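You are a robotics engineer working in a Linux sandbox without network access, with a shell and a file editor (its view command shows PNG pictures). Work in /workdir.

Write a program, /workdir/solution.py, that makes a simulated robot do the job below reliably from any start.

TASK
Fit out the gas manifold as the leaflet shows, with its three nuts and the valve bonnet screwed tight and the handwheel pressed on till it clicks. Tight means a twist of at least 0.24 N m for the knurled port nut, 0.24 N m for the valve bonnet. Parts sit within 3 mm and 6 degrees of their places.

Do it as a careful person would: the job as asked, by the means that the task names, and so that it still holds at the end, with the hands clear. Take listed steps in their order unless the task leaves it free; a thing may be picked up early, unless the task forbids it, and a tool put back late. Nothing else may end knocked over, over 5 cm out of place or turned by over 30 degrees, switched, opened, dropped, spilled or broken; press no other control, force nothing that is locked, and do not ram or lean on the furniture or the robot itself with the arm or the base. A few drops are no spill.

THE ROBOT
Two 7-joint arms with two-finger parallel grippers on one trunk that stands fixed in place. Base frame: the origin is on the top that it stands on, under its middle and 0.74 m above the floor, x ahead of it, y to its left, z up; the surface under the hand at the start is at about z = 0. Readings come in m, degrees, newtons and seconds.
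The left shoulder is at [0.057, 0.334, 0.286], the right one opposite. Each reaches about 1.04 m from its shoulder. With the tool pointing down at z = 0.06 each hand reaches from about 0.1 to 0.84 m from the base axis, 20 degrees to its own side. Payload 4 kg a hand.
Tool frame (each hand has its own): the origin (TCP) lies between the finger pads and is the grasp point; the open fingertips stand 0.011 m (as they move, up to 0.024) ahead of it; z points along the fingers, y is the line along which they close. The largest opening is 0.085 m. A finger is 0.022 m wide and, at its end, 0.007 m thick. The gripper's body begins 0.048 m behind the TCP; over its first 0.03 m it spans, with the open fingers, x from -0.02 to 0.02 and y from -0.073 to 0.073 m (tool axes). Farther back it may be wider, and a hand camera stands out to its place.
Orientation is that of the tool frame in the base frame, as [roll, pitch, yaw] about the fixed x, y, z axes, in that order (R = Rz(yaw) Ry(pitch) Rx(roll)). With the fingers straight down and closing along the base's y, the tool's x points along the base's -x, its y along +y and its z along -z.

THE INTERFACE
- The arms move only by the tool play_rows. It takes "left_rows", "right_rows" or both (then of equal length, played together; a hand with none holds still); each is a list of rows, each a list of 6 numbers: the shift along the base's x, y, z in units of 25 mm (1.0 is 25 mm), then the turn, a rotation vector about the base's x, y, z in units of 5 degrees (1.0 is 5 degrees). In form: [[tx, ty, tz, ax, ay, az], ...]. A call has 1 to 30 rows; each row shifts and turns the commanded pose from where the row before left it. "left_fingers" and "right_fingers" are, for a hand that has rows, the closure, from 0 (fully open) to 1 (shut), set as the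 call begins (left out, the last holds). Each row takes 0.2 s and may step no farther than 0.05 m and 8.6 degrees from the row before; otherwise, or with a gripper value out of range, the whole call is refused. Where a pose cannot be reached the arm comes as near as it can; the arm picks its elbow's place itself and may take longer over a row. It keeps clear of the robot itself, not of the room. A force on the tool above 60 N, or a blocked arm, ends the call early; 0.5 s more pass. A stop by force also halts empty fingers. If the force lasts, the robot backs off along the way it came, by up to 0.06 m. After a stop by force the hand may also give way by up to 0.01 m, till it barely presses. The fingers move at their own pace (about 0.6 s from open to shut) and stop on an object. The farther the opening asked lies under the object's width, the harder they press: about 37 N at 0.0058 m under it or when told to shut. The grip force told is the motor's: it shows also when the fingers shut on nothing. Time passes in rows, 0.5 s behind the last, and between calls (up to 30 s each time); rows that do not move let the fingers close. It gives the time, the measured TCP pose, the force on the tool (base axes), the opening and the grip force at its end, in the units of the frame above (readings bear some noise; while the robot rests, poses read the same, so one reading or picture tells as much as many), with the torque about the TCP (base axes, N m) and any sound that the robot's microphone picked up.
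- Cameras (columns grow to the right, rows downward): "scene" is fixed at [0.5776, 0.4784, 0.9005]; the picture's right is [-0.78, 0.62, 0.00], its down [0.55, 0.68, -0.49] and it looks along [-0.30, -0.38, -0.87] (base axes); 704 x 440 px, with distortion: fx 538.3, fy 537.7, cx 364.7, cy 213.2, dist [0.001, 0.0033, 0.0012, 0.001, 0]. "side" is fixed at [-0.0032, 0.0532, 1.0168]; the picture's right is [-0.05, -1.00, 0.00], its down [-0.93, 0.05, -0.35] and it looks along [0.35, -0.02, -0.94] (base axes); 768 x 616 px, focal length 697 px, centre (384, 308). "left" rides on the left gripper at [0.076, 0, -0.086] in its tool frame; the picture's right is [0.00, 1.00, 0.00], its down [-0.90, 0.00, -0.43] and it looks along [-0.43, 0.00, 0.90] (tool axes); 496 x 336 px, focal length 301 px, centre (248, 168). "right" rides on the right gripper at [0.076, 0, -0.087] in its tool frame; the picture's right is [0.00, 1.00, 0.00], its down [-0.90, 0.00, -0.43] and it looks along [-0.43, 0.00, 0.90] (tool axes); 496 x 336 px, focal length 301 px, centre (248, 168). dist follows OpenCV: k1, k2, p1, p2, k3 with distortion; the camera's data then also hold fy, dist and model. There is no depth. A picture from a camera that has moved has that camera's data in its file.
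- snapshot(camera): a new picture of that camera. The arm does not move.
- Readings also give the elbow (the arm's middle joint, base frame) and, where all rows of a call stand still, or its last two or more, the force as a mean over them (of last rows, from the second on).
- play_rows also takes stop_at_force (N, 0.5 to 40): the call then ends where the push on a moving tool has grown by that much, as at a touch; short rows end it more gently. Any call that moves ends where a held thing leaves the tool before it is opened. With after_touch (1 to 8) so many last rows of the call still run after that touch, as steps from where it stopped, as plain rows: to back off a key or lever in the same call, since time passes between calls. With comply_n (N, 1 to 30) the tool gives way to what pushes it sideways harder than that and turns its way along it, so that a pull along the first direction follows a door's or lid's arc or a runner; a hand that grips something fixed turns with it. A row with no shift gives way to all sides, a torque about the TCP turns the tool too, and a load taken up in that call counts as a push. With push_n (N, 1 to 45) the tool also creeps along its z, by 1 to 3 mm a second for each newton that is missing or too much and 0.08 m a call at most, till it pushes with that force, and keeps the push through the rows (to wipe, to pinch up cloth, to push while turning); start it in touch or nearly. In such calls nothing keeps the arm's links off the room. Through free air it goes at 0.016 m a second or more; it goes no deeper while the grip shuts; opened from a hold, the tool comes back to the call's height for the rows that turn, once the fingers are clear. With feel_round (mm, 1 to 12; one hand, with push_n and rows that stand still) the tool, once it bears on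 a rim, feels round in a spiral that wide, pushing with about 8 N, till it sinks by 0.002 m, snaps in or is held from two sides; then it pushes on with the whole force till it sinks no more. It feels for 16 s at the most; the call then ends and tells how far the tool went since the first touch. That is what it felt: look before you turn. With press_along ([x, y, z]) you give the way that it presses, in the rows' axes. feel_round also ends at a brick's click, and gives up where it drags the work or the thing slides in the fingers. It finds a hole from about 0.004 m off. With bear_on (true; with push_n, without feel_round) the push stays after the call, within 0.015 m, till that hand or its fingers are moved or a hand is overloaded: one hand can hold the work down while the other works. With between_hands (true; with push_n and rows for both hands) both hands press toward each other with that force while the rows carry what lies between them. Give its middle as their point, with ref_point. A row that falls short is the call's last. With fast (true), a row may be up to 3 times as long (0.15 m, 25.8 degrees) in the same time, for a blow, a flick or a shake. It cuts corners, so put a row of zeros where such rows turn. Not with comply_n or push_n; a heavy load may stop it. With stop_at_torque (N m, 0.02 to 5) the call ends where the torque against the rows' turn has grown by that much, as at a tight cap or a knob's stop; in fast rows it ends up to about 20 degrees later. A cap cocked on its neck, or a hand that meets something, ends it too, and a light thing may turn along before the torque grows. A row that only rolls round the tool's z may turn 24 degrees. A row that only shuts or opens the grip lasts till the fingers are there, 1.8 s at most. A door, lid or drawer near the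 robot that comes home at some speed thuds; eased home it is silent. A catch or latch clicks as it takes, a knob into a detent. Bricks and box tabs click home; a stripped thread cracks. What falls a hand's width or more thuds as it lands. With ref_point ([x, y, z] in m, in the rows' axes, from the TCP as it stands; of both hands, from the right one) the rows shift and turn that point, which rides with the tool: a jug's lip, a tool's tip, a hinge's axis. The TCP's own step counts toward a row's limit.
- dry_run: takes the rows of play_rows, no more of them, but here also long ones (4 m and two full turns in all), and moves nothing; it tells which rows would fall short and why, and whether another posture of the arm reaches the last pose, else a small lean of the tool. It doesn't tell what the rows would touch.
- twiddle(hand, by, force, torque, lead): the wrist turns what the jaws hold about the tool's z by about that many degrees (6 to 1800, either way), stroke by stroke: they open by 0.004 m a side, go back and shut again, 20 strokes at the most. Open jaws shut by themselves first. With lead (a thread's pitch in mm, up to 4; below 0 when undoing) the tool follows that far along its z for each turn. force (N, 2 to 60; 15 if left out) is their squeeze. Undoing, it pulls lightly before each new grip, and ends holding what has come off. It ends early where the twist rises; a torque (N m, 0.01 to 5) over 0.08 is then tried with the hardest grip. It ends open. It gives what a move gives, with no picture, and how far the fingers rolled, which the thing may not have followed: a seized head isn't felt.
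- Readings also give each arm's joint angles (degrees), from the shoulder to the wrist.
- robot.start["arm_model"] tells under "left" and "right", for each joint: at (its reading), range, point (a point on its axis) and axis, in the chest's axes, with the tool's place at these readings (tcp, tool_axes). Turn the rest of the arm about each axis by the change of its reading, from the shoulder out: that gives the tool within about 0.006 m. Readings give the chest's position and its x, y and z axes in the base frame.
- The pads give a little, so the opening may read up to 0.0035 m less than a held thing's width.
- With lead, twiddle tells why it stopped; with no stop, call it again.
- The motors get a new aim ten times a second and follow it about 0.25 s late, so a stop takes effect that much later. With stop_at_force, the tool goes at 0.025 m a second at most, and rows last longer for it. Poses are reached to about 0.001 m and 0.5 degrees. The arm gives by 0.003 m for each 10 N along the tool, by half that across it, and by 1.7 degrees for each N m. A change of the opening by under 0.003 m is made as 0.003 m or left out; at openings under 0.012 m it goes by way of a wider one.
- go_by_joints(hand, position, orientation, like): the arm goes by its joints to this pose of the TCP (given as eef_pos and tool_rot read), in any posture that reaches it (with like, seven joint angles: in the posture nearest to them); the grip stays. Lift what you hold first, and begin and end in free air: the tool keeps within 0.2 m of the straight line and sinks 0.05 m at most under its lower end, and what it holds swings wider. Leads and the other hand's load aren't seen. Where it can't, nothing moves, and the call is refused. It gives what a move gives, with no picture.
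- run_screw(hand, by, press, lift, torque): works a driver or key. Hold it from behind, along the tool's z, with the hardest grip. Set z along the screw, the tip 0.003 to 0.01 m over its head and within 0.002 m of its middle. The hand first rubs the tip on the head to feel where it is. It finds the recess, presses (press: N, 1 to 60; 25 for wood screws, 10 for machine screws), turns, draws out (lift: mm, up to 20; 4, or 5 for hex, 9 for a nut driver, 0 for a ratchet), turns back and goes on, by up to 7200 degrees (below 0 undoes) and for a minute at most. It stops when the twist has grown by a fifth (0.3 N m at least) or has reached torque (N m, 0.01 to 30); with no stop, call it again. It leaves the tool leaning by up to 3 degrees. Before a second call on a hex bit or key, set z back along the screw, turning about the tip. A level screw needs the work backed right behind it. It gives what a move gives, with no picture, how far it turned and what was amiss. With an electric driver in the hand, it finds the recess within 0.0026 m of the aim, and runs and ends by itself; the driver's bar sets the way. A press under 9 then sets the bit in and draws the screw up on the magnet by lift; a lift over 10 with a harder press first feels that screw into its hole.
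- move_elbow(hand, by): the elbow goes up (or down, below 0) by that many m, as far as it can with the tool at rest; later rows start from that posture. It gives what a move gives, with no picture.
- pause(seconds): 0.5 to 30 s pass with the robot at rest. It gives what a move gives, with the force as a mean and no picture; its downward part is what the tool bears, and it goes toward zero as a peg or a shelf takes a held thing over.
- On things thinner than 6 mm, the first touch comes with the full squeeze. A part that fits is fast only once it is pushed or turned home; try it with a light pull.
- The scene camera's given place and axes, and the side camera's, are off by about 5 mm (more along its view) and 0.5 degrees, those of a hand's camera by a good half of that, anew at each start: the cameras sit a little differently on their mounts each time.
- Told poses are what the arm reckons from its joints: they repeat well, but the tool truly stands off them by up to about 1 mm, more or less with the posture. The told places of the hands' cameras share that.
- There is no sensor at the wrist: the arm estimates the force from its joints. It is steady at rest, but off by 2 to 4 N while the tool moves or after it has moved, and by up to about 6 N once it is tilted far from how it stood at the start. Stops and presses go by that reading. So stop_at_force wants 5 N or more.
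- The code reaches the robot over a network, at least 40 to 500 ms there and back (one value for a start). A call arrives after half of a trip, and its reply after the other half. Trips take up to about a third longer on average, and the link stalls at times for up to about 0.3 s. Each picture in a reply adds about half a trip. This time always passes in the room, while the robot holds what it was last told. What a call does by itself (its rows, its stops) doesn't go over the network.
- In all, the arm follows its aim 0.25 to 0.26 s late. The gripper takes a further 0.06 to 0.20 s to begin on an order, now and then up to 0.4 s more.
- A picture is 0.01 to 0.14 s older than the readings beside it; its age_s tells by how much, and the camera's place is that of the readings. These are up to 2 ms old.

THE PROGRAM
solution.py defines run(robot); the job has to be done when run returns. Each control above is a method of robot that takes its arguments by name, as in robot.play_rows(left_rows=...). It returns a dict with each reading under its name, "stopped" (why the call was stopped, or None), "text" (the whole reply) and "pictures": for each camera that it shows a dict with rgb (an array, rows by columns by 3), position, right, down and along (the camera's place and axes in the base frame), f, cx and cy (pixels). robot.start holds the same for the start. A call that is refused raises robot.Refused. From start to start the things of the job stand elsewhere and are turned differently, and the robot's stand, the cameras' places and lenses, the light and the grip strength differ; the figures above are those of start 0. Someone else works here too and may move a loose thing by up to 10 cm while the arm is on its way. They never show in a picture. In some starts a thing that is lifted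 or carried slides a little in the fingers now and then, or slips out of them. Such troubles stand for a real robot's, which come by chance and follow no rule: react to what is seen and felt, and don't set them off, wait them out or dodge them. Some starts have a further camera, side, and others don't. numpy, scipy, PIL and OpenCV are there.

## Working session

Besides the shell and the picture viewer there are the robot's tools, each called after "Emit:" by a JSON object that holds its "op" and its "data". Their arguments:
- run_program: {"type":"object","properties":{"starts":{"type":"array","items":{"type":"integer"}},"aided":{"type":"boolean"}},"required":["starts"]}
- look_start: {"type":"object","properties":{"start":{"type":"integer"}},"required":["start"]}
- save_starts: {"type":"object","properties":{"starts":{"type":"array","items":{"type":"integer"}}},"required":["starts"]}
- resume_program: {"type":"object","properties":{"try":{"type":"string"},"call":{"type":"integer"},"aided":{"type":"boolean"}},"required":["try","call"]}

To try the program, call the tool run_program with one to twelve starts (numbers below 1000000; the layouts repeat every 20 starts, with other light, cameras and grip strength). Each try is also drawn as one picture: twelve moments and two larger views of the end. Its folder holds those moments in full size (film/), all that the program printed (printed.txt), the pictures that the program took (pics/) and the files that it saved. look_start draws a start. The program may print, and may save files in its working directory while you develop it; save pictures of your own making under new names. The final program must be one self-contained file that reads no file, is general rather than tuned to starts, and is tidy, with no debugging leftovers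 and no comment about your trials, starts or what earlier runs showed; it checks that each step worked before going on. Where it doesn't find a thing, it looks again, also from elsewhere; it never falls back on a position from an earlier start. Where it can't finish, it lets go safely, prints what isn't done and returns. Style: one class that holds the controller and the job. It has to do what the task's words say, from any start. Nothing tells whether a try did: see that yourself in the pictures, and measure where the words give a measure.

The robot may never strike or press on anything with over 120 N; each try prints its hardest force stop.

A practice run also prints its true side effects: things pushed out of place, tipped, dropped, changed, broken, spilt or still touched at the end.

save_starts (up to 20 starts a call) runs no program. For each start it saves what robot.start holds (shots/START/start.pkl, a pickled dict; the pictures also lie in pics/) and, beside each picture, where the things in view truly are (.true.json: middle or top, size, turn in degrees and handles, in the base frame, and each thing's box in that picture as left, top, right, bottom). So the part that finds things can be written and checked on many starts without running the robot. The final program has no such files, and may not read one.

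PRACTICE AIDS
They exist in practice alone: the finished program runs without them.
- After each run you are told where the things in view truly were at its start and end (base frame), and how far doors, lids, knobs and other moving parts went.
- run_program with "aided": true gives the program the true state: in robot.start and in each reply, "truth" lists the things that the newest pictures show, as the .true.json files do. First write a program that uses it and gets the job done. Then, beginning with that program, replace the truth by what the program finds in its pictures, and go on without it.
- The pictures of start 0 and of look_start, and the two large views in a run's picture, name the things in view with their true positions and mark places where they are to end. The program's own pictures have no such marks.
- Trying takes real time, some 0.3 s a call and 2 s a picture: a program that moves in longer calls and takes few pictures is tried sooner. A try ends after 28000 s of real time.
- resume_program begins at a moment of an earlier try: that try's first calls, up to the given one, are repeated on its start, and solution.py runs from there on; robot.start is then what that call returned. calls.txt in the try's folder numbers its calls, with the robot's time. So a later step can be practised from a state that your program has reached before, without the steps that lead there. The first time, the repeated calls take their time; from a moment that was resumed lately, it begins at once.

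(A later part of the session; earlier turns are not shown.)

```bash
cd /workdir && cat src/30_find.py
```

```text
    # ------------------------------------------------------------------ finding the manifold

    def look(self, hand, target, distance, slant=0.0, earlier=(), angles=None):
        """A picture of target from about slant off the vertical and unlike the earlier ones."""
        if angles is None:
            angles = combinations(range(0, 360, 15), (-15, 0, 15, 30, 45))
        choices = np.array([(*angle, right, down) for angle in angles
                            for right in (-0.45, 0.0, 0.45) for down in (-0.36, -0.14, 0.1)])
        rays = unit(np.c_[choices[:, 2:], np.ones(len(choices))] @ CAMERA_AXES)
        poses = poses_placing(CAMERA_PLACE + distance * rays, target, choices[:, :2])
        ways = -dot(tool_axes(poses), rays[:, None])
        cost = self.effort(hand, poses) + np.abs(tilt_of(ways) - slant) / 8 + np.abs(choices[:, 2])
        for view in earlier:
            alike = np.degrees(np.arccos(np.clip(ways @ unit(view.place - target), -1, 1)))
            cost += np.maximum(32 - alike, 0) / 5
        lines = target + ways[:, None] * np.linspace(0.04, distance, 16)[:, None]
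        there = [thing for name in PORTS for thing in self.stack(name)] + self.loose
        there = [thing for thing in there if apart(thing.centre, target) < 0.03]
        cost += 4 * (self.room(lines, there).min(axis=1) < 0.008)
        order = [index for index in cost.argsort() if tilt_of(ways[index]) < 55]
        for batch in np.array_split(order, max(len(order) // 100, 1)):
            gaps = self.clearance(hand, poses[batch], self.opening(hand), other_at=READY[OTHER[hand]])
            for index in batch[gaps > 0.015][:4]:
                if self.travel(hand, poses[index]):
                    return self.snap(hand)
        raise RuntimeError(f"the {hand} camera cannot get a view of {target.round(3)}")

    @staticmethod
    def patches(mask):
        """The smallest rectangles round the patches of a mask: (middle, longer side) in pixels."""
        closed = cv2.morphologyEx(mask.astype(np.uint8), cv2.MORPH_CLOSE, np.ones((3, 3)))
        outlines = cv2.findContours(closed, cv2.RETR_EXTERNAL, cv2.CHAIN_APPROX_SIMPLE)[0]
        boxes = [cv2.minAreaRect(outline) for outline in outlines if cv2.contourArea(outline) > 25]
        return [(np.array(middle), max(sides) + 1) for middle, sides, _ in boxes]

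    def colours_at(self, view, image, points):
        pixels = self.project(view, points).astype(np.float32)
        return cv2.remap(image, pixels[None], None, cv2.INTER_LINEAR)[0]

    def spot_manifold(self, view):
        """Place the kit's frame by the brass vent, the blue plate and the row of ports."""
        def set_frame(vent, yaw):
            self.kit_origin = vent * (1, 1, 0) - about(UP, yaw) @ (0, PORTS["VENT"], 0)
            self.kit_yaw = yaw

        plate = combinations((-0.055, -0.035, 0.03, 0.04), np.linspace(-0.155, 0.155, 32), (0.02,))
        guesses = []
        for pixel, _ in self.patches(self.tint(view, "brass") > 0.6):
            vent = self.point_at_height(view, pixel, PORT_TOP - 0.008)
            blue = []
            for yaw in range(-180, 180):
                set_frame(vent, yaw)
                blue.append(self.colours_at(view, self.tint(view, "blue"),
                                            self.kit_point(plate)).mean())
            guesses.append((max(blue), vent, np.argmax(blue) - 180))
        best = (GOOD_SCORE, None, 0.0)
        for _, vent, yaw in sorted(guesses, key=lambda guess: -guess[0])[:3]:
            for turn in np.arange(-7, 7.1, 0.7):
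                set_frame(vent, yaw + turn)
                ports = [self.port(name) for name in PORTS]
                shift, score = self.best_shift([view], ports, grid(0.016, 0.0008))
                if score > best[0]:
                    best = (score, self.kit_origin + shift, self.kit_yaw)
        self.log("manifold", best, [(g[0].round(2), g[2]) for g in guesses])  # DEV
        _, self.kit_origin, self.kit_yaw = best
        return self.kit_origin is not None

    def find_manifold(self):
        for x, y in itertools.product((0.36, 0.30, 0.42), (-0.03, 0.15, -0.2)):
            hand = "left" if y > -0.1 else "right"
            self.use(hand)
            if (self.travel(hand, np.array([x, y, 0.25, 0.0, 0.0]))
                    and self.spot_manifold(self.snap(hand))):
                return
        raise RuntimeError("the manifold was not found")

    def calibrate(self, hand):
        """Learn how a camera sits on its mount and what colour it gives the grey board."""
        self.use(hand)
        views = []
        for heading, pitch, slant in ((0, -15, 35), (0, 15, 0), (90, 0, 20), (180, 0, 20),
                                      (180, 25, 0)):
            angles = combinations(self.kit_yaw + SIDE[hand] * heading + np.array((0, -15, 15)),
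                                  (pitch,))
            try:
                views.append(self.look(hand, self.kit_point((0, 0, PORT_TOP)), 0.2, slant, (), angles))
            except RuntimeError:
                self.log("calibration view skipped", hand, heading, pitch)  # DEV
                continue
        board = self.kit_point(combinations((-0.1, -0.08, 0.08), np.linspace(-0.2, 0.2, 21), (0.01,)))
        greys = [self.colours_at(view, view.raw, board)[self.in_sight(view, board)] for view in views]
        if len(views) < 3:
            raise RuntimeError(f"the {hand} camera could not be calibrated")
        grey = np.median(np.concatenate(greys), axis=0)
        self.white[hand] = grey.mean() / grey
        for view in views:
            self.apply_calibration(view)
        score = self.adjust(views)
        self.log("calibrated", hand, self.mount[hand][:3] * 1000, np.degrees(self.mount[hand][3:]), self.kit_origin, self.kit_yaw, score, grey)  # DEV
        if score < GOOD_SCORE:
            raise RuntimeError(f"the {hand} camera does not show the ports clearly")

    # ------------------------------------------------------------------ finding the parts

    def open_floor(self, view):
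        """Masks of where a picture shows the work area, and of where that is bare and plain."""
        rows, columns = view.raw.shape[:2]
        pixels = np.stack(np.meshgrid(np.arange(1.5, columns, 4), np.arange(1.5, rows, 4)), axis=-1)
        ends = self.point_at_height(view, pixels, 0.027)
        lines = ends[:, :, None] + np.linspace(0, 0.55, 20)[:, None] * (view.place - ends)[:, :, None]
        lying = [thing for thing in self.loose if thing.stand is None]
        shown = ((self.room(lines, lying).min(axis=-1) > 0.005) & self.in_sight(view, ends, 0, 0.006)
                 & (box_distance(self.kit_coordinates(ends), WORK_AREA) < 0)
                 & (apart(ends, view.place) < 1.3 * view.place[2]))
        on_plate, on_board = (self.kit_coordinates(self.point_at_height(view, pixels, height))
                              for height in (0.02, 0.01))
        plain = (shown & (box_distance(on_plate, PLATE) > 0.003)
                 & (box_distance(on_board, PLATE) > 0.003) & (box_distance(on_board, LABEL) > 0.004))
        return [cv2.resize(mask.astype(np.uint8), (columns, rows), interpolation=cv2.INTER_NEAREST) > 0
                for mask in (shown, plain)]

    def steel_spots(self, view, plain):
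        """Pixels round which there is much sharp contrast without colour, likeliest first."""
        light = np.log(view.rgb.mean(axis=2) + 40)
        contrast = np.hypot(cv2.Sobel(light, -1, 1, 0), cv2.Sobel(light, -1, 0, 1)) / 4
        pixel_size = (view.place[2] - 0.02) / view.focal
        coloured = np.max([self.tint(view, colour) for colour in ("brass", "red", "blue", "copper")],
                          axis=0) > 0.6
        masked = cv2.dilate((coloured | ~plain).astype(np.uint8),
                            np.ones((2 * int(0.005 / pixel_size) + 1,) * 2))
        for box_side in range(4):
            ring = np.array(BOARD)[(0, 0, 1, 1, 0), 0], np.array(BOARD)[(0, 1, 1, 0, 0), 1]
            ends = np.c_[ring[0], ring[1], np.full(5, 0.005)][box_side:box_side + 2]
            edge = self.kit_point(np.linspace(*ends, 400))
            for height in (-0.005, 0.0, 0.005):
                for pixel in self.project(view, edge + height * UP)[self.in_sight(view, edge, -20)]:
                    cv2.circle(masked, pixel.round().astype(int), int(0.002 / pixel_size) + 2, 1, -1)
        sigma = 0.011 / pixel_size
        density = sigma * cv2.GaussianBlur(np.where(masked, 0, np.maximum(contrast - 0.07, 0)),
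                                           (0, 0), sigma)
        peaks = (density == cv2.dilate(density, np.ones((int(4 * sigma),) * 2))) & (density > 0.1)
        spots = np.argwhere(peaks)
        self.log("  steel", [(self.point_at_height(view, s[::-1], 0.03)[:2].round(3).tolist(), round(float(density[tuple(s)]), 2)) for s in spots])  # DEV
        return [(spot[::-1], density[tuple(spot)]) for spot in spots]

    def sightings(self, view, kinds):
        """Rough bodies for what in a picture might be loose parts of these kinds."""
        shown, plain = self.open_floor(view)
        found = []
        for kind in kinds:
            form = SHAPES[kind]
            length = form.top - form.foot
            if form.colour is None:
                spots = [(pixel, None, strength) for pixel, strength in self.steel_spots(view, plain)]
            else:
                mask = (self.tint(view, form.colour) > 0.6) & (plain if kind == "poppet" else shown)
                spots = [(pixel, size, 1.0) for pixel, size in self.patches(mask)]
            for pixel, size, strength in spots:
                place = self.point_at_height(view, pixel, 0.01 + min(length / 2, 0.02))
                if size is not None:
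                    size *= (place - view.place) @ view.axes[2] / view.focal
                    if not (0.85 * max(2 * form.radius, 0.55 * length) < size
                            < 1.2 * np.hypot(2 * form.radius, length) + 0.003):
                        continue
                found.append(body(kind, place))
                found[-1].score = strength
        return found, shown

    def take_stock(self, view, kinds):
        """Bring the list of loose parts up to date with a picture; gives the mask of what it shows."""
        found, shown = self.sightings(view, kinds)
        core = cv2.erode(shown.astype(np.float32), np.ones((25, 25)), borderValue=0)
        for thing in list(self.loose):
            again = [new for new in found
                     if new.kind == thing.kind and apart(new.centre, thing.centre) < 0.025]
            found = [new for new in found if not any(new is old for old in again)]
            if (thing.kind in kinds and thing.stand is None and not again
                    and self.colours_at(view, core, thing.centre[None])[0] > 0.5):
                self.forget(thing)
        self.loose += found
        return shown

    def forget(self, thing):
        self.loose = [other for other in self.loose if other is not thing]

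    def survey(self, kinds, start, until=None):
        """Look over the work area, outward from start, till all is seen or until() holds."""
        low, high = WORK_AREA
        cells = self.kit_point(combinations(np.arange(low[0] + 0.02, high[0], 0.025),
                                            np.arange(low[1] + 0.02, high[1], 0.025), (0.028,)))
        cells = cells[self.room(cells, self.loose) > 0.0075]
        while len(cells):
            first = cells[apart(cells, start).argmin()]
            target = cells[apart(cells, first) < 0.16].mean(axis=0)
            hand = self.hands_by_distance(target)[0]
            self.use(hand)
            seen = apart(cells, first) < 0.03
            try:
                view = self.look(hand, target, 0.32)
            except RuntimeError:
                self.log("survey view skipped", target)  # DEV
                cells = cells[~seen]
                continue
            shown = self.take_stock(view, kinds).astype(np.float32)
            shown[:20], shown[-20:], shown[:, :20], shown[:, -20:] = 0, 0, 0, 0
            cells = cells[~seen & (self.colours_at(view, shown, cells) < 0.5)]
            self.log("survey", hand, target, len(cells), [(t.kind, t.centre[:2].round(3).tolist()) for t in self.loose if t.stand is None])  # DEV
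            if until is not None and until():
                return

    def read_stores(self):
        """See which pegs carry a ring and which tube stands in which hole of the rack."""
        places = self.kit_point(PEGS + RACK_HOLES)
        hand = self.hands_by_distance(places.mean(axis=0))[0]
        self.use(hand)
        self.loose = [thing for thing in self.loose if thing.stand is None]
        stored = [body("ring", place, stand=body("peg", place)) for place in places[:3]]
        stored += [body("blanking rod", place, stand=body("rack hole", place)) for place in places[3:]]
        self.loose += stored
        views = []
        for target in (places[1], places[4]):
            views.append(self.look(hand, target, 0.22, 20, views))
        for thing in stored:
            if thing.kind == "ring":
                kinds, points = ["ring"], thing.centre + 0.8 * (rim_points(thing)[:8] - thing.centre)
            else:
                kinds, points = TUBES.values(), thing.centre + np.linspace(-0.01, 0.03, 9)[:, None] * UP
            likeness = {kind: np.concatenate([
                self.colours_at(view, self.tint(view, SHAPES[kind].colour), points)[
                    self.in_sight(view, points)] for view in views] + [[0.0]]).mean() for kind in kinds}
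            self.log("stored", thing.centre, likeness)  # DEV
            self.forget(thing)
            kind = max(likeness, key=likeness.get)
            if likeness[kind] > 0.3:
                self.loose.append(body(kind, thing.centre, stand=thing.stand))

    def inspect(self, thing):
        """Measure a loose part from close by; None if it is not there."""
        hand = self.hands_by_distance(thing.centre)[0]
        self.use(hand)
        self.set_fingers(hand, FULL_OPENING)
        if thing.stand is not None:
            views = [self.look(hand, thing.centre + thing.shape.top * UP / 2, 0.19, 15)]
            found = self.relocate(views, thing, 0.003, [thing.stand])
        else:
            views = [self.look(hand, thing.centre, 0.19)]
            self.take_stock(views[0], [thing.kind])
            near = [new for new in self.sightings(views[0], [thing.kind])[0]
                    if apart(new.centre, thing.centre) < 0.025]
            if not near:
                self.log("inspect: nothing at", thing.kind, thing.centre)  # DEV
                self.forget(thing)
                return None
            thing.centre = near[0].centre
            for _ in range(2):
                views.append(self.look(hand, thing.centre, 0.19, 28, views))
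            floors = sorted({self.floor_height(point) for point in thing.centre + grid(0.03, 0.03)})
            found = self.resolve(views, thing.kind, thing.centre, floors)
        self.log("inspected", found.kind, found.centre, tilt_of(found.axis), found.axis, found.score, self.check(found))  # DEV
        self.forget(thing)
        if found.score < GOOD_SCORE:
            return None
        self.loose.append(found)
        return found

    def locate(self, kind, near):
        """Find and measure a loose part of a kind, the nearest to a point first."""
        def known():
            return sorted((thing for thing in self.loose if thing.kind == kind),
                          key=lambda thing: (thing.score < 0.25 and thing.stand is None,
                                             apart(thing.centre, near)))

        def inspect_known():
            while known() and not found:
                self.last_seen[kind] = known()[0].centre
                found.extend(thing for thing in [self.inspect(known()[0])] if thing is not None)
            return bool(found)

        found = []
        for _ in range(2):
            if not inspect_known():
                self.survey([kind], self.last_seen.get(kind, near), inspect_known)
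            if found:
                return found[0]
            self.read_stores()
        raise RuntimeError(f"no loose {kind} was found")
```

```bash
cd /workdir && cat src/40_handle.py src/50_job.py
```

```text
    # ------------------------------------------------------------------ picking up

    def check_hold(self, hand):
        """Raise if the part that a hand should hold has left its fingers."""
        held = self.held[hand]
        if held is not None and abs(self.opening(hand) - held.width) > 0.003:
            self.held[hand] = None
            self.last_seen[held.kind] = self.position(hand)
            self.log("LOST", held.kind, self.position(hand), self.opening(hand))  # DEV
            raise RuntimeError(f"the {held.kind} is not in the fingers")

    @staticmethod
    def in_tool(thing, place, axes):
        return body(thing.kind, (thing.centre - place) @ axes, thing.axis @ axes)

    @staticmethod
    def in_base(held, place, axes):
        return body(held.kind, place + axes @ held.centre, axes @ held.axis)

    def grasp_options(self, hand, thing, headings, pitches, depths, width):
        """Clear grasp poses, the best first; a depth is how far the tips pass the pinched point."""
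        choices = combinations(headings, pitches, depths)
        reach = np.outer(tip_reach(width) - choices[:, 2], (0, 0, 1))
        poses = poses_placing(reach, thing.pinched, choices[:, :2])
        ignored, away = [thing], READY[OTHER[hand]]
        backed = shifted(poses, -BACK_OFF * tool_axes(poses)[..., 2])
        gaps = np.min([self.clearance(hand, poses, width, None, ignored, away),
                       self.clearance(hand, poses, width + 0.014, None, ignored, away),
                       self.clearance(hand, backed, width + 0.014, None, ignored, away) - 0.003],
                      axis=0)
        return poses, choices[:, 2], gaps

    def upright_grasp(self, thing):
        """A hand and pose that take a standing part straight from above, or None."""
        form = thing.shape
        lowest = self.floor_height(thing.centre) + 0.0002 - thing.centre[2]
        thing.pinched = thing.centre + max(form.pinch, lowest) * UP
        for hand in self.hands_by_distance(thing.centre):
            poses, _, gaps = self.grasp_options(hand, thing, range(0, 360, 10), [0], [0],
                                                2 * form.radius)
            wide = self.clearance(hand, shifted(poses, 0.008 * UP), 2 * form.radius + 0.02, None,
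                                  [thing], READY[OTHER[hand]])
            cost = self.effort(hand, poses) - 500 * np.minimum(wide, 0.008)
            if (gaps > 0).any():
                return hand, poses[np.where(gaps > 0, cost, np.inf).argmin()]
        return None

    def pick(self, hand, thing, pose, width):
        """Grasp a part at a pose, after a last look at it, and lift it clear."""
        self.use(hand)
        self.set_fingers(hand, width + 0.014)
        back = -BACK_OFF * tool_axes(pose)[:, 2]
        if not self.travel(hand, shifted(pose, back)):
            raise RuntimeError(f"there is no way to the {thing.kind}")
        view = self.snap(hand)
        again = self.relocate([view], thing, 0.003, [thing.stand] if thing.stand else [])
        self.log("  last look", again.centre - thing.centre, again.score, view.tcp - self.aim[hand][:3])  # DEV
        self.last_seen[thing.kind] = thing.centre
        if again.score < 0.6 * thing.score:
            raise RuntimeError(f"the {thing.kind} is no longer where it was seen")
        pose = shifted(self.aim[hand], (again.centre - thing.centre) - back)
        self.go(hand, shifted(pose, back * 0.8))
        if not self.play(hand, [pose], step=0.004, stop_at_force=8.0):
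            if np.linalg.norm(self.aim[hand][:3] - pose[:3]) > 0.003:
                self.go(hand, shifted(pose, back))
                raise RuntimeError(f"the fingers met something on the way to the {thing.kind}")
        self.set_fingers(hand, width - 0.006)
        self.log("  gripped", self.opening(hand), self.position(hand) - pose[:3])  # DEV
        if abs(self.opening(hand) - width) > 0.003:
            self.set_fingers(hand, max(self.opening(hand), width) + 0.014)
            self.go(hand, shifted(pose, back))
            raise RuntimeError(f"the fingers missed the {thing.kind}")
        held = self.held[hand] = self.in_tool(again, self.position(hand), tool_axes(pose))
        held.centre[1], held.width = 0.0, self.opening(hand)
        self.forget(thing)
        self.go(hand, shifted(pose, 0.035 * UP), step=0.012)
        self.check_hold(hand)
        self.log("  lifted", held.centre, self.check_held(hand))  # DEV

    def measure_held(self, hand, view):
        """See how the part sits in the fingers now; gives its body in the base frame."""
        self.check_hold(hand)
        held = self.held[hand]
        expected = self.in_base(held, view.tcp, view.tool)
        fits = [self.refine([view], expected, (0.002, 0.0005, 0.0005), (0.3, 2.0, 0.3), (), view.tool)]
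        shifts = grid(0.012, 0.0006)[:, (0, 2, 1)] @ view.tool.T
        for swing in (0, -12, 12, -24, 24, -40, 40):
            guess = body(held.kind, expected.centre, about(view.tool[:, 1], swing) @ expected.axis)
            guess.centre += self.best_shift([view], [guess], shifts)[0]
            fits.append(self.refine([view], guess, (0.003, 0.0005, 0.003), (0.3, 8.0, 0.3), (),
                                    view.tool))
        found = max(fits, key=lambda fit: fit.score + 0.07 * (fit is fits[0]))
        if found.score < 0.25:
            found = expected
        seen = self.in_tool(found, view.tcp, view.tool)
        self.log("  held", seen.centre, seen.axis, "was", held.centre, [round(float(f.score), 2) for f in fits], self.check_held(hand))  # DEV
        held.centre, held.axis = seen.centre, seen.axis
        return found

    # ------------------------------------------------------------------ setting down

    def free_spots(self, hand, near, without):
        """Bare places on the board where a hand can pick from straight above, nearest first."""
        spots = self.kit_point(combinations(np.arange(-0.16, 0.081, 0.04),
                                            np.arange(-0.32, 0.321, 0.04), (BOARD[1][2],)))
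        above = poses_placing((0, 0, 0.03), spots, np.tile((90.0 * SIDE[hand], 0.0), (len(spots), 1)))
        round_about = spots[:, None] + grid(0.04, 0.02, (0.008,))
        spots = spots[(self.room(round_about, without).min(axis=1) > 0.0075)
                      & (self.clearance(hand, above, 0.06, None, without, READY[OTHER[hand]]) > 0.005)]
        return spots[apart(spots, near).argsort()]

    def resting_pose(self, hand, held, pitch, spots, without=()):
        """A clear pose with this pitch that rests the held part on one of the spots, or None."""
        tilt = tilt_of(tool_axes(np.r_[0, 0, 0, 0, pitch]) @ held.axis)
        choices = combinations(range(len(spots)), range(0, 360, 20), (0.0005, 0.003))
        places = spots[choices[:, 0].astype(int)] + np.outer(
            resting_height(held.shape, tilt) + choices[:, 2], UP)
        poses = poses_placing(held.centre, places, np.c_[choices[:, 1], np.full(len(choices), pitch)])
        backed = shifted(poses, -BACK_OFF * tool_axes(poses)[..., 2])
        away = READY[OTHER[hand]]
        gaps = self.clearance(hand, poses, held.width, None, without, away)
        clear = np.flatnonzero(gaps > 0.0005)
        if len(clear):
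            gaps = np.min([self.clearance(hand, way[clear], held.width + 0.014, None, without, away)
                           for way in (backed, shifted(poses, 0.03 * UP))], axis=0)
            clear = clear[gaps > 0.012]
        if not len(clear):
            return None
        return poses[clear[(self.effort(hand, poses[clear]) + 1500 * choices[clear, 2]).argmin()]]

    def set_down(self, hand, pitch):
        """Put the held part on a free spot of the board, with the tool at about this pitch."""
        held = self.held[hand]
        spots = self.free_spots(hand, self.aim[hand][:3], ())
        for some in (spots[:8], spots[8:]):
            pose = self.resting_pose(hand, held, pitch, some) if len(some) else None
            if pose is not None and self.travel(hand, shifted(pose, 0.025 * UP)):
                break
        else:
            raise RuntimeError(f"there is no place to put the {held.kind} down")
        seen = self.measure_held(hand, self.snap(hand))
        lowest = min(seen.centre[2] - resting_height(held.shape, tilt_of(seen.axis)), self.lowest(hand))
        self.touch_down(hand, lowest - self.floor_height(seen.centre) - 0.0003)
        self.loose.append(self.let_go(hand))

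    def lowest(self, hand):
        centres, radii = arm_balls(hand, self.aim[hand][None], self.opening(hand))
        return (centres[0, :, 2] - radii).min()

    def let_go(self, hand):
        """Open the fingers and draw them away; gives the body of the part as it was left."""
        self.check_hold(hand)
        pose, held = self.aim[hand], self.held[hand]
        left = self.in_base(held, pose[:3], tool_axes(pose))
        left.score = 1.0
        self.held[hand] = None
        self.last_seen[held.kind] = left.centre
        self.set_fingers(hand, held.width + 0.012)
        self.go(hand, shifted(pose, -BACK_OFF * tool_axes(pose)[:, 2]), step=0.012)
        return left

    def turning_plans(self, hand, thing):
        """Ways to grasp a part that is to be turned or moved: (cost, pose, width, pitch after)."""
        form, tilt = thing.shape, tilt_of(thing.axis)
        facing = np.degrees(np.arctan2(thing.axis[1], thing.axis[0]))
        grips = [(range(0, 360, 15) if tilt < 1 else (facing, facing + 180), 2 * form.radius, True)]
        if abs(tilt - 90) < 8 and form.top - form.foot < 0.03:
            grips.append(((facing + 90, facing - 90), form.top - form.foot, False))
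        thick = form.section[form.section[:, 0] > 0.9 * form.radius, 1]
        thing.pinched = thing.centre + (thick.min() + thick.max()) / 2 * thing.axis
        plans = []
        for headings, width, turns in grips:
            poses, depths, gaps = self.grasp_options(
                hand, thing, headings, range(-50, 61, 5), (0.007, 0.004, 0.002, 0.0, -0.002), width)
            best = {}
            for pose, depth, gap in zip(poses, depths, gaps):
                lean = np.degrees(np.arctan2(thing.axis @ about(UP, pose[3])[:, 0], thing.axis[2]))
                cost = abs(pose[4]) / 40 + max(0.004 - depth, 0) * 200 - 100 * min(gap, 0.004)
                key = (round(lean), pose[4])
                if gap > 0.0008 and cost < best.get(key, (np.inf,))[0]:
                    best[key] = (cost, pose, lean)
            for (cost, pose, lean), pitch in itertools.product(best.values(), range(-50, 61, 5)):
                after = abs(wrap(lean + pitch - pose[4])) if turns else 90
                if thing.kind in EITHER_WAY_UP and after > 120:
                    after, cost = 180 - after, cost + 3
                if after < min(0.6 * np.degrees(np.arctan2(form.radius, -form.foot)), 30):
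                    cost += after / 12
                elif abs(after - 90) < 6:
                    cost += 10
                else:
                    continue
                plans.append((cost + abs(pitch) / 40, pose, width, pitch))
        return plans

    def set_upright(self, thing):
        """Take a part that leans, lies or is out of reach to a free spot, standing if possible."""
        if abs(tilt_of(thing.axis) - 90) < 12 and thing.kind in EITHER_WAY_UP:
            fallen_off = self.kit_coordinates(thing.centre)[:2]
            fallen_off = fallen_off - np.clip(fallen_off, BOARD[0][:2], BOARD[1][:2])
            if fallen_off @ (thing.axis @ about(UP, self.kit_yaw))[:2] < 0:
                thing.axis = -thing.axis
        hands = self.hands_by_distance(thing.centre)
        plans = [(cost + 1.5 * rank, hand, *plan) for rank, hand in enumerate(hands)
                 for cost, *plan in self.turning_plans(hand, thing)]
        spots = {hand: self.free_spots(hand, thing.centre, [thing])[::3] for hand in hands}
        for _, hand, pose, width, pitch in sorted(plans, key=lambda plan: plan[0])[:300]:
            held = self.in_tool(thing, pose[:3], tool_axes(pose))
            held.width = width
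            if self.resting_pose(hand, held, pitch, spots[hand], [thing]) is not None:
                self.log("set upright", hand, pose, width, pitch, _)  # DEV
                self.pick(hand, thing, pose, width)
                self.set_down(hand, pitch)
                return
        raise RuntimeError(f"no grasp was found for the {thing.kind}")

    def fetch(self, kind, port):
        """Get a part of a kind into a hand, upright; gives that hand."""
        near = self.port(port).centre
        for _ in range(5):
            thing = self.locate(kind, near)
            grasp = self.upright_grasp(thing) if tilt_of(thing.axis) < 1 else None
            if grasp is not None:
                self.pick(grasp[0], thing, grasp[1], 2 * thing.shape.radius)
                return grasp[0]
            self.set_upright(thing)
            near = self.last_seen[kind]
        raise RuntimeError(f"the {kind} could not be stood upright")

    # ------------------------------------------------------------------ fitting

    def upright_pitch(self, hand):
        """The tool's pitch at which the held part stands upright."""
        axis = self.held[hand].axis
        pitch = np.degrees(np.arctan2(axis[0], -axis[2]))
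        return pitch if abs(pitch) > 2.5 else 0.0

    def bring_to(self, hand, port):
        """Carry the held part to just above what it goes on, in line with it; gives its body."""
        stack = self.stack(port)
        guide = max(stack, key=lambda thing: thing.centre[2] + thing.shape.top)
        others = [thing for thing in stack if thing is not guide]
        entry = guide.centre + guide.shape.top * UP
        held = self.held[hand]
        foot = held.centre + held.shape.foot * held.axis
        angles = combinations(range(0, 360, 15), [self.upright_pitch(hand)])
        seated = poses_placing(held.centre, np.r_[entry[:2], held.shape.seat], angles)
        aside = poses_placing(foot - (0.012 + 1.2 * held.shape.radius, 0, 0), entry + 0.014 * UP, angles)
        gaps = np.minimum(self.clearance(hand, seated, held.width + 0.012, None, stack),
                          self.clearance(hand, aside, held.width, held))
        cost = self.effort(hand, aside) - 400 * np.minimum(gaps, 0.012)
        if not any(gaps[index] > 0 and self.travel(hand, aside[index]) for index in cost.argsort()[:6]):
            raise RuntimeError(f"there is no way to the {port} port")
        view = self.snap(hand)
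        seen = self.measure_held(hand, view)
        found = self.relocate([view], guide, 0.002, others + [seen])
        self.log("  guide", guide.kind, found.centre - guide.centre, found.score)  # DEV
        if found.score > 0.25:
            entry = entry + found.centre - guide.centre
        for _ in range(3):
            foot = held.centre + held.shape.foot * held.axis
            angles = np.r_[self.aim[hand][3], self.upright_pitch(hand)]
            pose = poses_placing(foot, entry + 0.005 * UP, angles)
            pose[:3] += self.aim[hand][:3] + tool_axes(self.aim[hand]) @ foot - view.tcp - view.tool @ foot
            self.go(hand, np.r_[pose[:2], max(pose[2], self.aim[hand][2]), pose[3:]], pose, step=0.01)
            view = self.snap(hand)
            seen = self.measure_held(hand, view)
            miss = apart(seen.centre + held.shape.foot * seen.axis, entry)
            self.log("  miss", seen.centre + held.shape.foot * seen.axis - entry, self.check_line(hand, port))  # DEV
            if miss < 0.0005:
                break
        return seen

    def insert(self, hand, port):
        """Lower the held part into its place and let go of it."""
        held = self.held[hand]
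        form = held.shape
        rest = form.seat + RUN_IN.get(held.kind, 0.0)
        for _ in range(3):
            seen = self.bring_to(hand, port)
            above, lowest = self.aim[hand], self.lowest(hand)
            goal = above[2] - (seen.centre[2] - rest)
            if held.kind == "ring":
                self.touch_down(hand, lowest - PORT_TOP - 0.0007)
                break
            self.touch_down(hand, above[2] - goal + 0.002)
            self.log("  down", self.position(hand)[2] - goal, self.reading[hand + "_wrist_force"], self.check_line(hand, port))  # DEV
            self.check_hold(hand)
            if held.kind == "handwheel":
                if self.press_on(hand):
                    break
            else:
                if self.position(hand)[2] - goal > 0.003:
                    self.feel_round(hand, 10.0)
                    self.touch_down(hand, max(self.aim[hand][2] - goal, 0) + 0.002)
                    self.log("  felt", self.position(hand)[2] - goal, self.check_line(hand, port))  # DEV
                if self.position(hand)[2] - goal < (0.0015 if held.kind == "ferrule" else 0.003):
                    break
            self.go(hand, np.r_[self.aim[hand][:2], above[2] + 0.008, above[3:]], step=0.008)
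        else:
            raise RuntimeError(f"the {held.kind} does not go into place at the {port} port")
        self.let_go(hand)

    def feel_round(self, hand, push):
        reply = self.command("play_rows", **{hand + "_rows": [STILL] * 3}, push_n=push,
                             feel_round=4.0, press_along=[0.0, 0.0, -1.0])
        self.log("  feel", reply["stopped"], reply["text"][:400])  # DEV
        self.take_up_pose(hand)
        self.check_hold(hand)
        return reply

    def press_on(self, hand):
        """Push the handwheel down the stem; True once it has clicked."""
        def clicked():
            return any(sound in self.reading["text"] for sound in ("snap", "click"))

        if not clicked():
            self.touch_down(hand, 0.014, 28.0)
        if not clicked():
            self.feel_round(hand, 30.0)
        return clicked()

    def screw_tight(self, hand, thing):
        """Run a nut or the bonnet down its thread and tighten it with a measured twist."""
        width = 2 * thing.shape.radius
        self.set_fingers(hand, width + 0.012)
        wrench = np.r_[thing.centre[:2], thing.centre[2] + GRIP_ABOVE[thing.kind], self.aim[hand][3], 0]
        if not self.travel(hand, shifted(wrench, BACK_OFF * UP)):
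            raise RuntimeError(f"there is no way to the {thing.kind}")
        self.go(hand, shifted(self.aim[hand], -BACK_OFF * UP), step=0.004, stop_at_force=8.0)
        for _ in range(4):
            reply = self.command("twiddle", hand=hand, by=720.0, force=20.0, torque=0.3,
                                 lead=THREAD_PITCH)
            self.log("  twiddle", reply["stopped"], reply.get("fingers rolled"), self.position(hand), reply[hand + "_joint angles"][6], self.check_line(hand, None, thing))  # DEV
            if reply["stopped"]:
                break
        self.take_up_pose(hand)
        twist = 0.0
        for _ in range(4):
            twist = self.tighten(hand, thing, width)
            if twist >= TIGHT:
                break
        self.go(hand, shifted(self.aim[hand], (BACK_OFF + 0.01) * UP), step=0.012)
        if twist < TIGHT:
            raise RuntimeError(f"the {thing.kind} does not get tight")

    def tighten(self, hand, thing, width):
        """One slow stroke with the hardest grip; gives the twist that the thread bore at its end."""
        pose = self.aim[hand]
        roll = posture(hand, pose)[0][6]
        heading = pose[3] + SIDE[hand] * (roll - np.clip(roll, -120, 120))
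        start = np.r_[thing.centre[:2], thing.shape.seat + GRIP_ABOVE[thing.kind], heading, 0]
        self.set_fingers(hand, width + 0.012)
        self.go(hand, start)
        self.set_fingers(hand, width - 0.008)
        twists = []
        for turn in range(4, 33, 4):
            self.play(hand, [start - (0, 0, 0, turn, 0)])
            twists.append(self.reading[hand + "_torque"][2])
        held = self.command("pause", seconds=0.5)[hand + "_torque"][2]
        self.set_fingers(hand, width + 0.012)
        free = self.command("pause", seconds=0.5)[hand + "_torque"][2]
        self.log("  tighten", twists, held, free, self.check_line(hand, None, thing))  # DEV
        return held - free

    def verify(self, hand, kind, port, height):
        """Look at a port; gives the part if it sits there, upright and at this height."""
        stack = self.stack(port)
        expected = body(kind, np.r_[stack[0].centre[:2], height])
        target = expected.centre + expected.shape.top * UP / 2
        self.set_fingers(hand, FULL_OPENING)
        views = []
        for slant in (12, 20) if kind == "ring" else (20, 35):
            views.append(self.look(hand, target, 0.17, slant, views))
        shift = self.best_shift(views, [expected], grid(0.002, 0.0005, np.arange(-4, 8) * 0.001), stack)[0]
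        found = self.refine(views, body(kind, expected.centre + shift), 0.002, 4.0, stack)
        miss = found.centre - expected.centre
        self.log("verify", kind, port, miss, tilt_of(found.axis), found.score, self.check(found))  # DEV
        if found.score > 0.28 and np.linalg.norm(miss) < 0.0028 and tilt_of(found.axis) < 6:
            return body(kind, np.r_[found.centre[:2], height])
        return None

    def fit(self, kind, port):
        """Carry out one step of the leaflet."""
        hand = self.fetch(kind, port)
        self.insert(hand, port)
        rest = SHAPES[kind].seat + RUN_IN.get(kind, 0.0)
        placed = body(kind, np.r_[self.port(port).centre[:2], rest])
        if kind in RUN_IN:
            self.screw_tight(hand, placed)
        self.loose.append(placed)
        found = self.verify(hand, kind, port, SHAPES[kind].seat)
        self.forget(placed)
        if found is None:
            raise RuntimeError(f"the {kind} does not sit right at the {port} port")
        self.fitted[port].append(found)

    def recover(self):
        """After a failed step: put down what is held and bring both hands into free air."""
        for hand in SIDE:
            try:
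                if self.held[hand] is not None:
                    self.check_hold(hand)
                    self.set_down(hand, self.upright_pitch(hand))
                if self.clearance(hand, self.aim[hand][None], self.opening(hand))[0] < 0.01:
                    self.play(hand, [shifted(self.aim[hand], 0.04 * UP)], step=0.004, stop_at_force=15.0)
            except RuntimeError:
                continue

    def attempt(self, step, *arguments, tries=5):
        for left in reversed(range(tries)):
            try:
                return step(*arguments)
            except RuntimeError as trouble:
                self.log("TROUBLE", trouble)  # DEV
                self.recover()
                if not left:
                    raise

    def prepare(self):
        for hand in SIDE:
            self.make_ready(hand)
        self.find_manifold()
        for hand in SIDE:
            self.calibrate(hand)

    def take_inventory(self):
        self.read_stores()
        self.survey(("ferrule", "nut", "poppet", "bonnet", "handwheel"), self.kit_point((-0.2, 0.45, 0)))

    def run(self):
        to_do = list(STEPS)
        try:
            self.attempt(self.prepare, tries=2)
            self.attempt(self.take_inventory, tries=2)
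            while to_do:
                self.log("STEP", to_do[0])  # DEV
                self.attempt(self.fit, *to_do[0])
                to_do.pop(0)
        except RuntimeError as trouble:
            print(f"Stopped: {trouble}.")
            print("Not done:", ", ".join(f"{kind} at {port}" for kind, port in to_do))
        else:
            print("The manifold is fitted out.")
        for hand in SIDE:
            self.attempt(self.park, hand)


def run(robot):
    ManifoldJob(robot).run()
```

```bash
cd /workdir && cat build.py dev.py off.py pics.py tools.py t1.py; ls runs
```

```text
import sys,glob
src=''.join(open(f).read() for f in sorted(glob.glob('/workdir/src/*.py')))
if len(sys.argv)>1 and sys.argv[1]=='final':
    src=''.join(l for l in src.splitlines(True) if not l.rstrip().endswith('# DEV'))
else:
    src+=open('/workdir/dev.py').read()
    if len(sys.argv)>1: src+=open(sys.argv[1]).read()
compile(src,'solution.py','exec')
open('/workdir/solution.py','w').write(src); print(len(src.splitlines()),'lines')


# ---- development wrapper: logs only, the truth is never given to the job
import pickle, time, traceback, re as _re
np.set_printoptions(precision=4, suppress=True, linewidth=250)
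_NAMES = {'ring': 'ring', 'ferrule': 'ferrule', 'copper pipe': 'copper', 'ceramic tube': 'ceramic', 'blanking rod': 'rod', 'nut': 'nut', 'poppet': 'poppet', 'bonnet': 'bonnet', 'handwheel': 'handwheel', 'port': 'manifold', 'vent': 'manifold'}
class _Spy:
    def __init__(s, robot):
        s.r = robot; s.start = robot.start; s.Refused = robot.Refused; s.truth = robot.start.get('truth') or []; s.n = 0; s.t = 0; s.tn = 0
    def __getattr__(s, name):
        def call(**k):
            s.n += 1
            r = getattr(s.r, name)(**k)
            s.t = r.get('time', s.t)
            if r.get('truth'): s.truth = r['truth']; s.tn = s.n
            heard = [l for l in r['text'].split('\n') if 'heard' in l]
            if r['stopped'] or heard:
                with open('log.txt', 'a') as f: print(f'   [{s.n} {name}]', str(r['stopped'])[:170], heard, file=f)
            return r
        return call
def _log(self, *a):
    t = ' '.join(str(x) for x in a)
    t = _re.sub(r'np\.(float|int)\d+\(([^)]*)\)', r'\2', t)
    t = _re.sub(r'(\d\.\d{4})\d+', r'\1', t)
    with open('log.txt', 'a') as f: print(f'{self.robot.n} p{len(_VIEWS)} {self.robot.t:.0f}s', _re.sub(' +', ' ', t), file=f)
_VIEWS = []
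def _keep(self, view, picture):
    ok, png = cv2.imencode('.jpg', picture['rgb'], [cv2.IMWRITE_JPEG_QUALITY, 97, cv2.IMWRITE_JPEG_SAMPLING_FACTOR, cv2.IMWRITE_JPEG_SAMPLING_FACTOR_444])
    _VIEWS.append(1)
    with open('views.pkl', 'ab') as f:
        pickle.dump(dict(n=self.robot.n, hand=view.hand, pic={k: v for k, v in picture.items() if k != 'rgb'}, jpg=png, opening=view.opening, truth=self.robot.truth,
            state=dict(mount=self.mount, white=self.white, kit_origin=self.kit_origin, kit_yaw=self.kit_yaw, aim=self.aim,
                 loose=[(t.kind, t.centre, t.axis, t.stand and (t.stand.kind, t.stand.centre), t.score) for t in self.loose], fitted={p: [(t.kind, t.centre) for t in v] for p, v in self.fitted.items()},
                 held={h: v and (v.kind, v.centre, v.axis, v.width) for h, v in self.held.items()})), f)
def _near(self, kind, p):
    c = [t for t in self.robot.truth if _NAMES[kind] in t['name']]
    return min(c, key=lambda t: np.linalg.norm(np.array(t['centre']) - p)) if c else None
def _check(self, thing):
    t = _near(self, thing.kind, thing.centre)
    return '' if t is None else f"| TRUE {t['centre']} tilt {t.get('tilt')} err {((thing.centre - t['centre']) * 1000).round(1)}"
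def _check_held(self, hand):
    t = _near(self, self.held[hand].kind, self.position(hand))
    return '' if t is None else f"| TRUE held {(t['centre'] - self.position(hand)) @ self.orientation(hand)} tilt {t.get('tilt')} age {self.robot.n - self.robot.tn}"
def _check_line(self, hand, port, thing=None):
    t = _near(self, (thing or self.held[hand]).kind, self.position(hand))
    return '' if t is None else f"| TRUE {t['centre']} tilt {t.get('tilt')} yaw {t['yaw']} age {self.robot.n - self.robot.tn}"
ManifoldJob.log, ManifoldJob.keep, ManifoldJob.check, ManifoldJob.check_held, ManifoldJob.check_line = _log, _keep, _check, _check_held, _check_line
def run(robot):
    job = ManifoldJob(_Spy(robot))
    try: job.run()
    except Exception:
        job.log(traceback.format_exc()); raise
    job.log('END cpu', time.process_time())
from tools import *
import sys,time,types,copy
np.set_printoptions(precision=4,suppress=True,linewidth=200)
exec(compile(''.join(open(f).read() for f in sorted(glob.glob('/workdir/src/*.py'))),'joined','exec'))
ManifoldJob.log=lambda s,*a: print(*a) if s.verbose else None
for n in ('keep','check','check_held','check_line'): setattr(ManifoldJob,n,lambda s,*a:'')
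def records(run):
    out=[]
    with open(glob.glob(f'/workdir/runs/{run}*/views.pkl')[0],'rb') as f:
        while True:
            try: out.append(pickle.load(f))
            except EOFError: return out
def job(rec,verbose=True):
    j=ManifoldJob.__new__(ManifoldJob); s=copy.deepcopy(rec['state']); j.verbose=verbose
    for k in ('mount','white','kit_origin','kit_yaw','aim'): setattr(j,k,s[k])
    j.loose=[]
    for k,c,a,st,sc in s['loose']:
        j.loose.append(body(k,c,a,st and body(*st))); j.loose[-1].score=sc
    j.fitted={p:[body(*t) for t in v] for p,v in s['fitted'].items()}
    j.held={}
    for h,v in s['held'].items():
        j.held[h]=v and body(*v[:3])
        if v: j.held[h].width=v[3]
    j.reading={h+'_opening':rec['opening'] if h==rec['hand'] else 0.085 for h in SIDE}; j.last_seen={}
    return j
def view(j,rec):
    pic=dict(rec['pic'],rgb=cv2.imdecode(rec['jpg'],1))
    j.robot=types.SimpleNamespace(snapshot=lambda camera:{'pictures':{camera:pic}}); j.reading[rec['hand']+'_opening']=rec['opening']
    return j.snap(rec['hand'])
def overlay(j,view,things,size=80,k=4,centre=None):
    u,v=j.project(view,things[0].centre if centre is None else centre); u,v=int(u),int(v)
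    im=cv2.getRectSubPix(np.clip(view.raw,0,255).astype(np.uint8),(size+1,size+1),(u,v)); im=cv2.resize(im,None,fx=k,fy=k,interpolation=cv2.INTER_CUBIC)
    for t in things:
        P,_,_,o=j.contour(t,view.place); s=j.in_sight(view,P)
        for q,oo in zip(j.project(view,P[s]),o[s]):
            x,y=((q-(u,v)+size/2+0.5)*k-0.5).round().astype(int)
            if 0<=x<im.shape[1]-1 and 0<=y<im.shape[0]-1: im[y:y+2,x:x+2]=(255,0,255) if oo else (0,255,255)
    return im
def full(j,view,things=(),boxes=(),text=''):
    im=np.clip(view.raw,0,255).astype(np.uint8).copy()
    P=[j.contour(t,view.place)[0] for t in things]
    for b in boxes:
        lo,hi=np.array(b); c=np.array([[lo[0],lo[1]],[lo[0],hi[1]],[hi[0],hi[1]],[hi[0],lo[1]],[lo[0],lo[1]]])
        P+=[j.kit_point(np.c_[np.linspace(c[i],c[i+1],90),np.full(90,hi[2])]) for i in range(4)]
    for p in P:
        for x,y in j.project(view,p[j.in_sight(view,p,1)]).round().astype(int): im[y,x]=(255,0,255)
    cv2.putText(im,str(text),(4,16),0,0.55,(255,255,0),2)
    return im
def rectify(j,view,c,half=0.02,n=320):
    g=np.linspace(-half,half,n); P=np.stack(np.meshgrid(g,g,indexing='ij')+(np.zeros((n,n)),),-1)+c
    return cv2.remap(view.raw,j.project(view,P).astype(np.float32),None,cv2.INTER_CUBIC)
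# python pics.py RUN COLS p1 p2 ... (numbers as in the log's pN)
from off import *
R=records(sys.argv[1]); ims=[]
for a in sys.argv[3:]:
    for i in (range(int(a.split('-')[0]),int(a.split('-')[1])+1) if '-' in a else [int(a)]):
        im=cv2.imdecode(R[i-1]['jpg'],1); cv2.putText(im,str(i),(4,16),0,0.55,(255,255,0),2); ims.append(im)
c=int(sys.argv[2]); w=min(1488//c,992); mosaic(ims,c,'tmp/a.png',(w,w*336//496))
import pickle, json, glob, numpy as np, cv2
def load(s): return pickle.load(open(f'/workdir/shots/{s}/start.pkl','rb'))
def truth(s):
    out=[]
    for f in glob.glob(f'/workdir/shots/{s}/pics/*.true.json'):
        for t in json.load(open(f))['things']:
            if not any(t['name']==o['name'] and t['centre']==o['centre'] for o in out): out.append(t)
    return sorted(out,key=lambda t:t['name'])
def mosaic(ims,cols,path,size=None):
    if size is None: size=(ims[0].shape[1],ims[0].shape[0])
    ims=[cv2.resize(i,size,interpolation=cv2.INTER_AREA if i.shape[1]>size[0] else cv2.INTER_CUBIC) for i in ims]
    while len(ims)%cols: ims.append(np.zeros_like(ims[0]))
    m=np.vstack([np.hstack(ims[i:i+cols]) for i in range(0,len(ims),cols)])
    cv2.imwrite(path,m[...,::-1])
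from off import *
R=records('011'); j=job(R[1]); j.white=R[12]['state']['white']
for a,b in ((1,6),(6,11)):
    vs=[view(j,r) for r in R[a:b]]; t=time.time(); print(j.adjust(vs),j.mount,j.kit_origin,j.kit_yaw,time.time()-t)
# top view mosaic at board height
acc=[];g=np.meshgrid(np.arange(-0.33,0.25,0.0007),np.arange(-0.5,0.5,0.0007),indexing='ij')
P=j.kit_point(np.stack([g[0],g[1],np.full_like(g[0],0.01)],-1))
best=np.full(g[0].shape,9.0); out=np.zeros(g[0].shape+(3,),np.float32)
for r in R[11:26]:
    v=view(j,r); s=j.in_sight(v,P,2,0.006); d=np.where(s,apart(P,v.place),9)
    im=cv2.remap(v.rgb,j.project(v,P).astype(np.float32),None,cv2.INTER_LINEAR); m=d<best; out[m]=im[m]; best[m]=d[m]
out=out.clip(0,255).astype(np.uint8)
for b in (BOARD,LABEL,PLATE,RACK,LEAFLET):
    p=lambda q:(int((q[1]+0.5)/0.0007),int((q[0]+0.33)/0.0007)); cv2.rectangle(out,p(b[0]),p(b[1]),(255,0,255),1)
cv2.imwrite('tmp/a.png',out[...,::-1])
002_start7
003_start0
004_start0
005_start0
006_start0
007_start0
008_start1
008_start7
009_start0
010_start0
011_start0
```

View /workdir/start0/pics/000_scene.png

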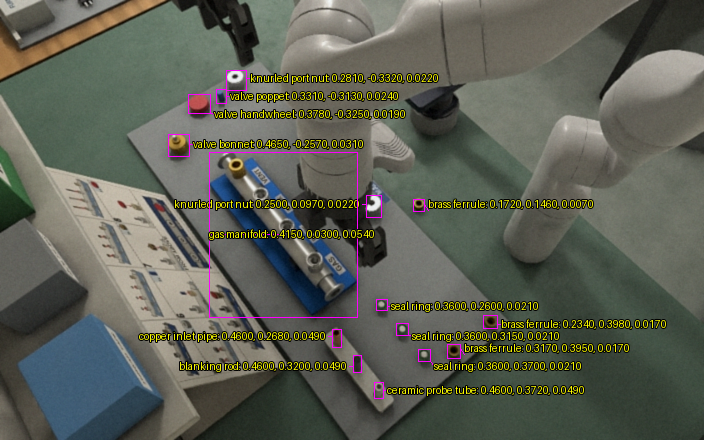

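```bash
cd /workdir && python t1.py && cut -c1-260 runs/011_start0/log.txt | grep -v "^[0-9]* p[0-9]* [0-9]*s survey" | head -70
```

```text
0.6638691533933516 {'left': array([ 0.0059,  0.0042, -0.0082, -0.0056,  0.0006,  0.0013]), 'right': array([0., 0., 0., 0., 0., 0.])} [ 0.4144  0.0302 -0.0001] -0.47968043506722796 1.9239656925201416
0.6783304213904523 {'left': array([ 0.0059,  0.0042, -0.0082, -0.0056,  0.0006,  0.0013]), 'right': array([-0.0008, -0.0006, -0.0011, -0.0012,  0.0078,  0.0098])} [ 0.4151  0.0293 -0.0001] -0.3491943970734304 1.7343993186950684
1 p0 4s ready left [ 0.39 0.4002 0.2102 50.2003 0.2 ] [-12.8, 11.0, -0.5, 113.8, -0.1, 55.3, 142.2]
2 p0 6s ready right [ 0.3897 -0.4006 0.21 -50.0007 0.2 ] [-9.4, 10.8, 3.7, 114.0, -1.2, 55.3, 143.8]
4 p1 10s manifold (0.5935, array([0.4167, 0.0254, 0. ]), -0.0999) [(0.19, 71), (0.18, 63), (0.53, -180), (0.39, 0), (0.37, -5)]
14 p6 22s calibrated left [ 4.2259 5.0963 -0.3808] [ 0.205 -0.187 -0.5221] [0.4152 0.0264 0. ] 0.4906 0.4073 [128.8125 123.625 113.8926]
15 p6 28s wound left [-20.7239 1.5529 -24.5 -0.732 6.4 0.2792 -6.8761]
16 p6 30s ready left [ 0.39 0.3995 0.2105 50. 0. ] [-13.3, 10.9, -1.4, 113.9, 0.4, 55.2, 141.6]
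26 p11 43s calibrated right [-0.8491 -0.7532 -0.4574] [-0.0633 0.4325 0.3867] [ 0.415 0.0293 -0.0007] -0.1597 0.6966 [110.3398 110.1562 104.6348]
27 p11 48s wound right [-20.4239 1.6529 -24.4 -0.632 6.4 0.3792 -6.8761]
28 p11 50s ready right [ 0.3899 -0.3996 0.2098 -49.8 -0. ] [-12.1, 10.9, -0.2, 113.9, 0.2, 55.3, 142.0]
32 p13 53s stored [0.3607 0.2594 0.0203] {'ring': 0.3695}
32 p13 53s stored [0.3608 0.3144 0.0203] {'ring': 0.5702}
32 p13 53s stored [0.361 0.3694 0.0203] {'ring': 0.4702}
32 p13 53s stored [0.4607 0.2671 0.0483] {'copper pipe': 0.7321, 'ceramic tube': 0.0, 'blanking rod': 0.0}
32 p13 53s stored [0.4608 0.3191 0.0483] {'copper pipe': 0.0, 'ceramic tube': 0.0, 'blanking rod': 0.4944}
32 p13 53s stored [0.461 0.3711 0.0483] {'copper pipe': 0.0, 'ceramic tube': 0.9156, 'blanking rod': 0.0}
34 p14 56s  steel [([0.355, 0.334], 0.13), ([0.119, 0.354], 0.26), ([0.495, 0.422], 0.49), ([0.358, 0.422], 0.64), ([0.278, 0.422], 0.61)]
36 p15 60s  steel [([0.205, 0.428], 0.22)]
38 p16 65s  steel [([0.253, 0.1], 1.7)]
40 p17 69s  steel [([0.25, 0.1], 1.36), ([0.341, 0.356], 0.16)]
42 p18 74s  steel [([0.546, 0.238], 0.25), ([0.382, 0.275], 0.25), ([0.383, 0.326], 0.23), ([0.522, 0.42], 0.33)]
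44 p19 78s  steel [([0.537, -0.081], 0.64), ([0.536, 0.024], 0.68), ([0.537, 0.092], 0.73), ([0.26, 0.097], 1.17), ([0.535, 0.163], 0.64)]
47 p20 84s  steel [([0.118, -0.304], 0.17), ([0.251, 0.097], 0.8), ([0.184, -0.266], 1.61), ([0.229, -0.346], 0.12)]
49 p21 86s  steel [([0.538, 0.076], 0.69), ([0.538, -0.091], 0.66), ([0.49, -0.241], 0.15)]
51 p22 90s  steel []
53 p23 94s  steel [([0.528, -0.104], 0.62), ([0.528, -0.145], 0.64), ([0.183, -0.266], 1.58), ([0.124, -0.321], 0.28), ([0.281, -0.331], 1.9), ([0.367, -0.359], 0.13), ([0.412, -0.359], 0.12)]
55 p24 96s  steel [([0.545, 0.022], 0.95), ([0.545, -0.118], 0.42), ([0.473, -0.06], 0.12), ([0.545, -0.164], 0.42), ([0.543, -0.263], 0.23), ([0.543, -0.321], 0.23)]
57 p25 100s  steel [([0.182, -0.267], 1.44), ([0.282, -0.332], 1.23)]
59 p26 104s  steel [([0.547, -0.094], 0.6), ([0.545, -0.165], 0.27), ([0.498, -0.256], 0.1), ([0.544, -0.333], 0.22)]
59 p26 104s STEP ('ring', 'GAS')
63 p27 111s inspected ring [0.3599 0.2605 0.0202] 2.3783e-05 [0. 0. 1.] 0.6461 | TRUE [0.36, 0.26, 0.021] tilt 0 err [-0.1 0.5 -0.8]
63 p27 111s TROUBLE no grasp was found for the ring
66 p28 114s inspected ring [0.3601 0.2604 0.0202] 5.8780e-05 [0. 0. 1.] 0.6436 | TRUE [0.36, 0.26, 0.021] tilt 0 err [ 0.1 0.4 -0.8]
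66 p28 114s TROUBLE no grasp was found for the ring
69 p29 117s inspected ring [0.36 0.2603 0.0202] 9.1724e-05 [0. 0. 1.] 0.6356 | TRUE [0.36, 0.26, 0.021] tilt 0 err [-0. 0.3 -0.8]
69 p29 117s TROUBLE no grasp was found for the ring
72 p30 121s inspected ring [0.36 0.2602 0.0202] 0.0001 [0. 0. 1.] 0.6278 | TRUE [0.36, 0.26, 0.021] tilt 0 err [-0. 0.2 -0.8]
72 p30 121s TROUBLE no grasp was found for the ring
75 p31 124s inspected ring [0.36 0.2603 0.0202] 0.0001 [0. 0. 1.] 0.6320 | TRUE [0.36, 0.26, 0.021] tilt 0 err [-0. 0.3 -0.8]
75 p31 124s TROUBLE no grasp was found for the ring
76 p31 127s END cpu 14.4840
```

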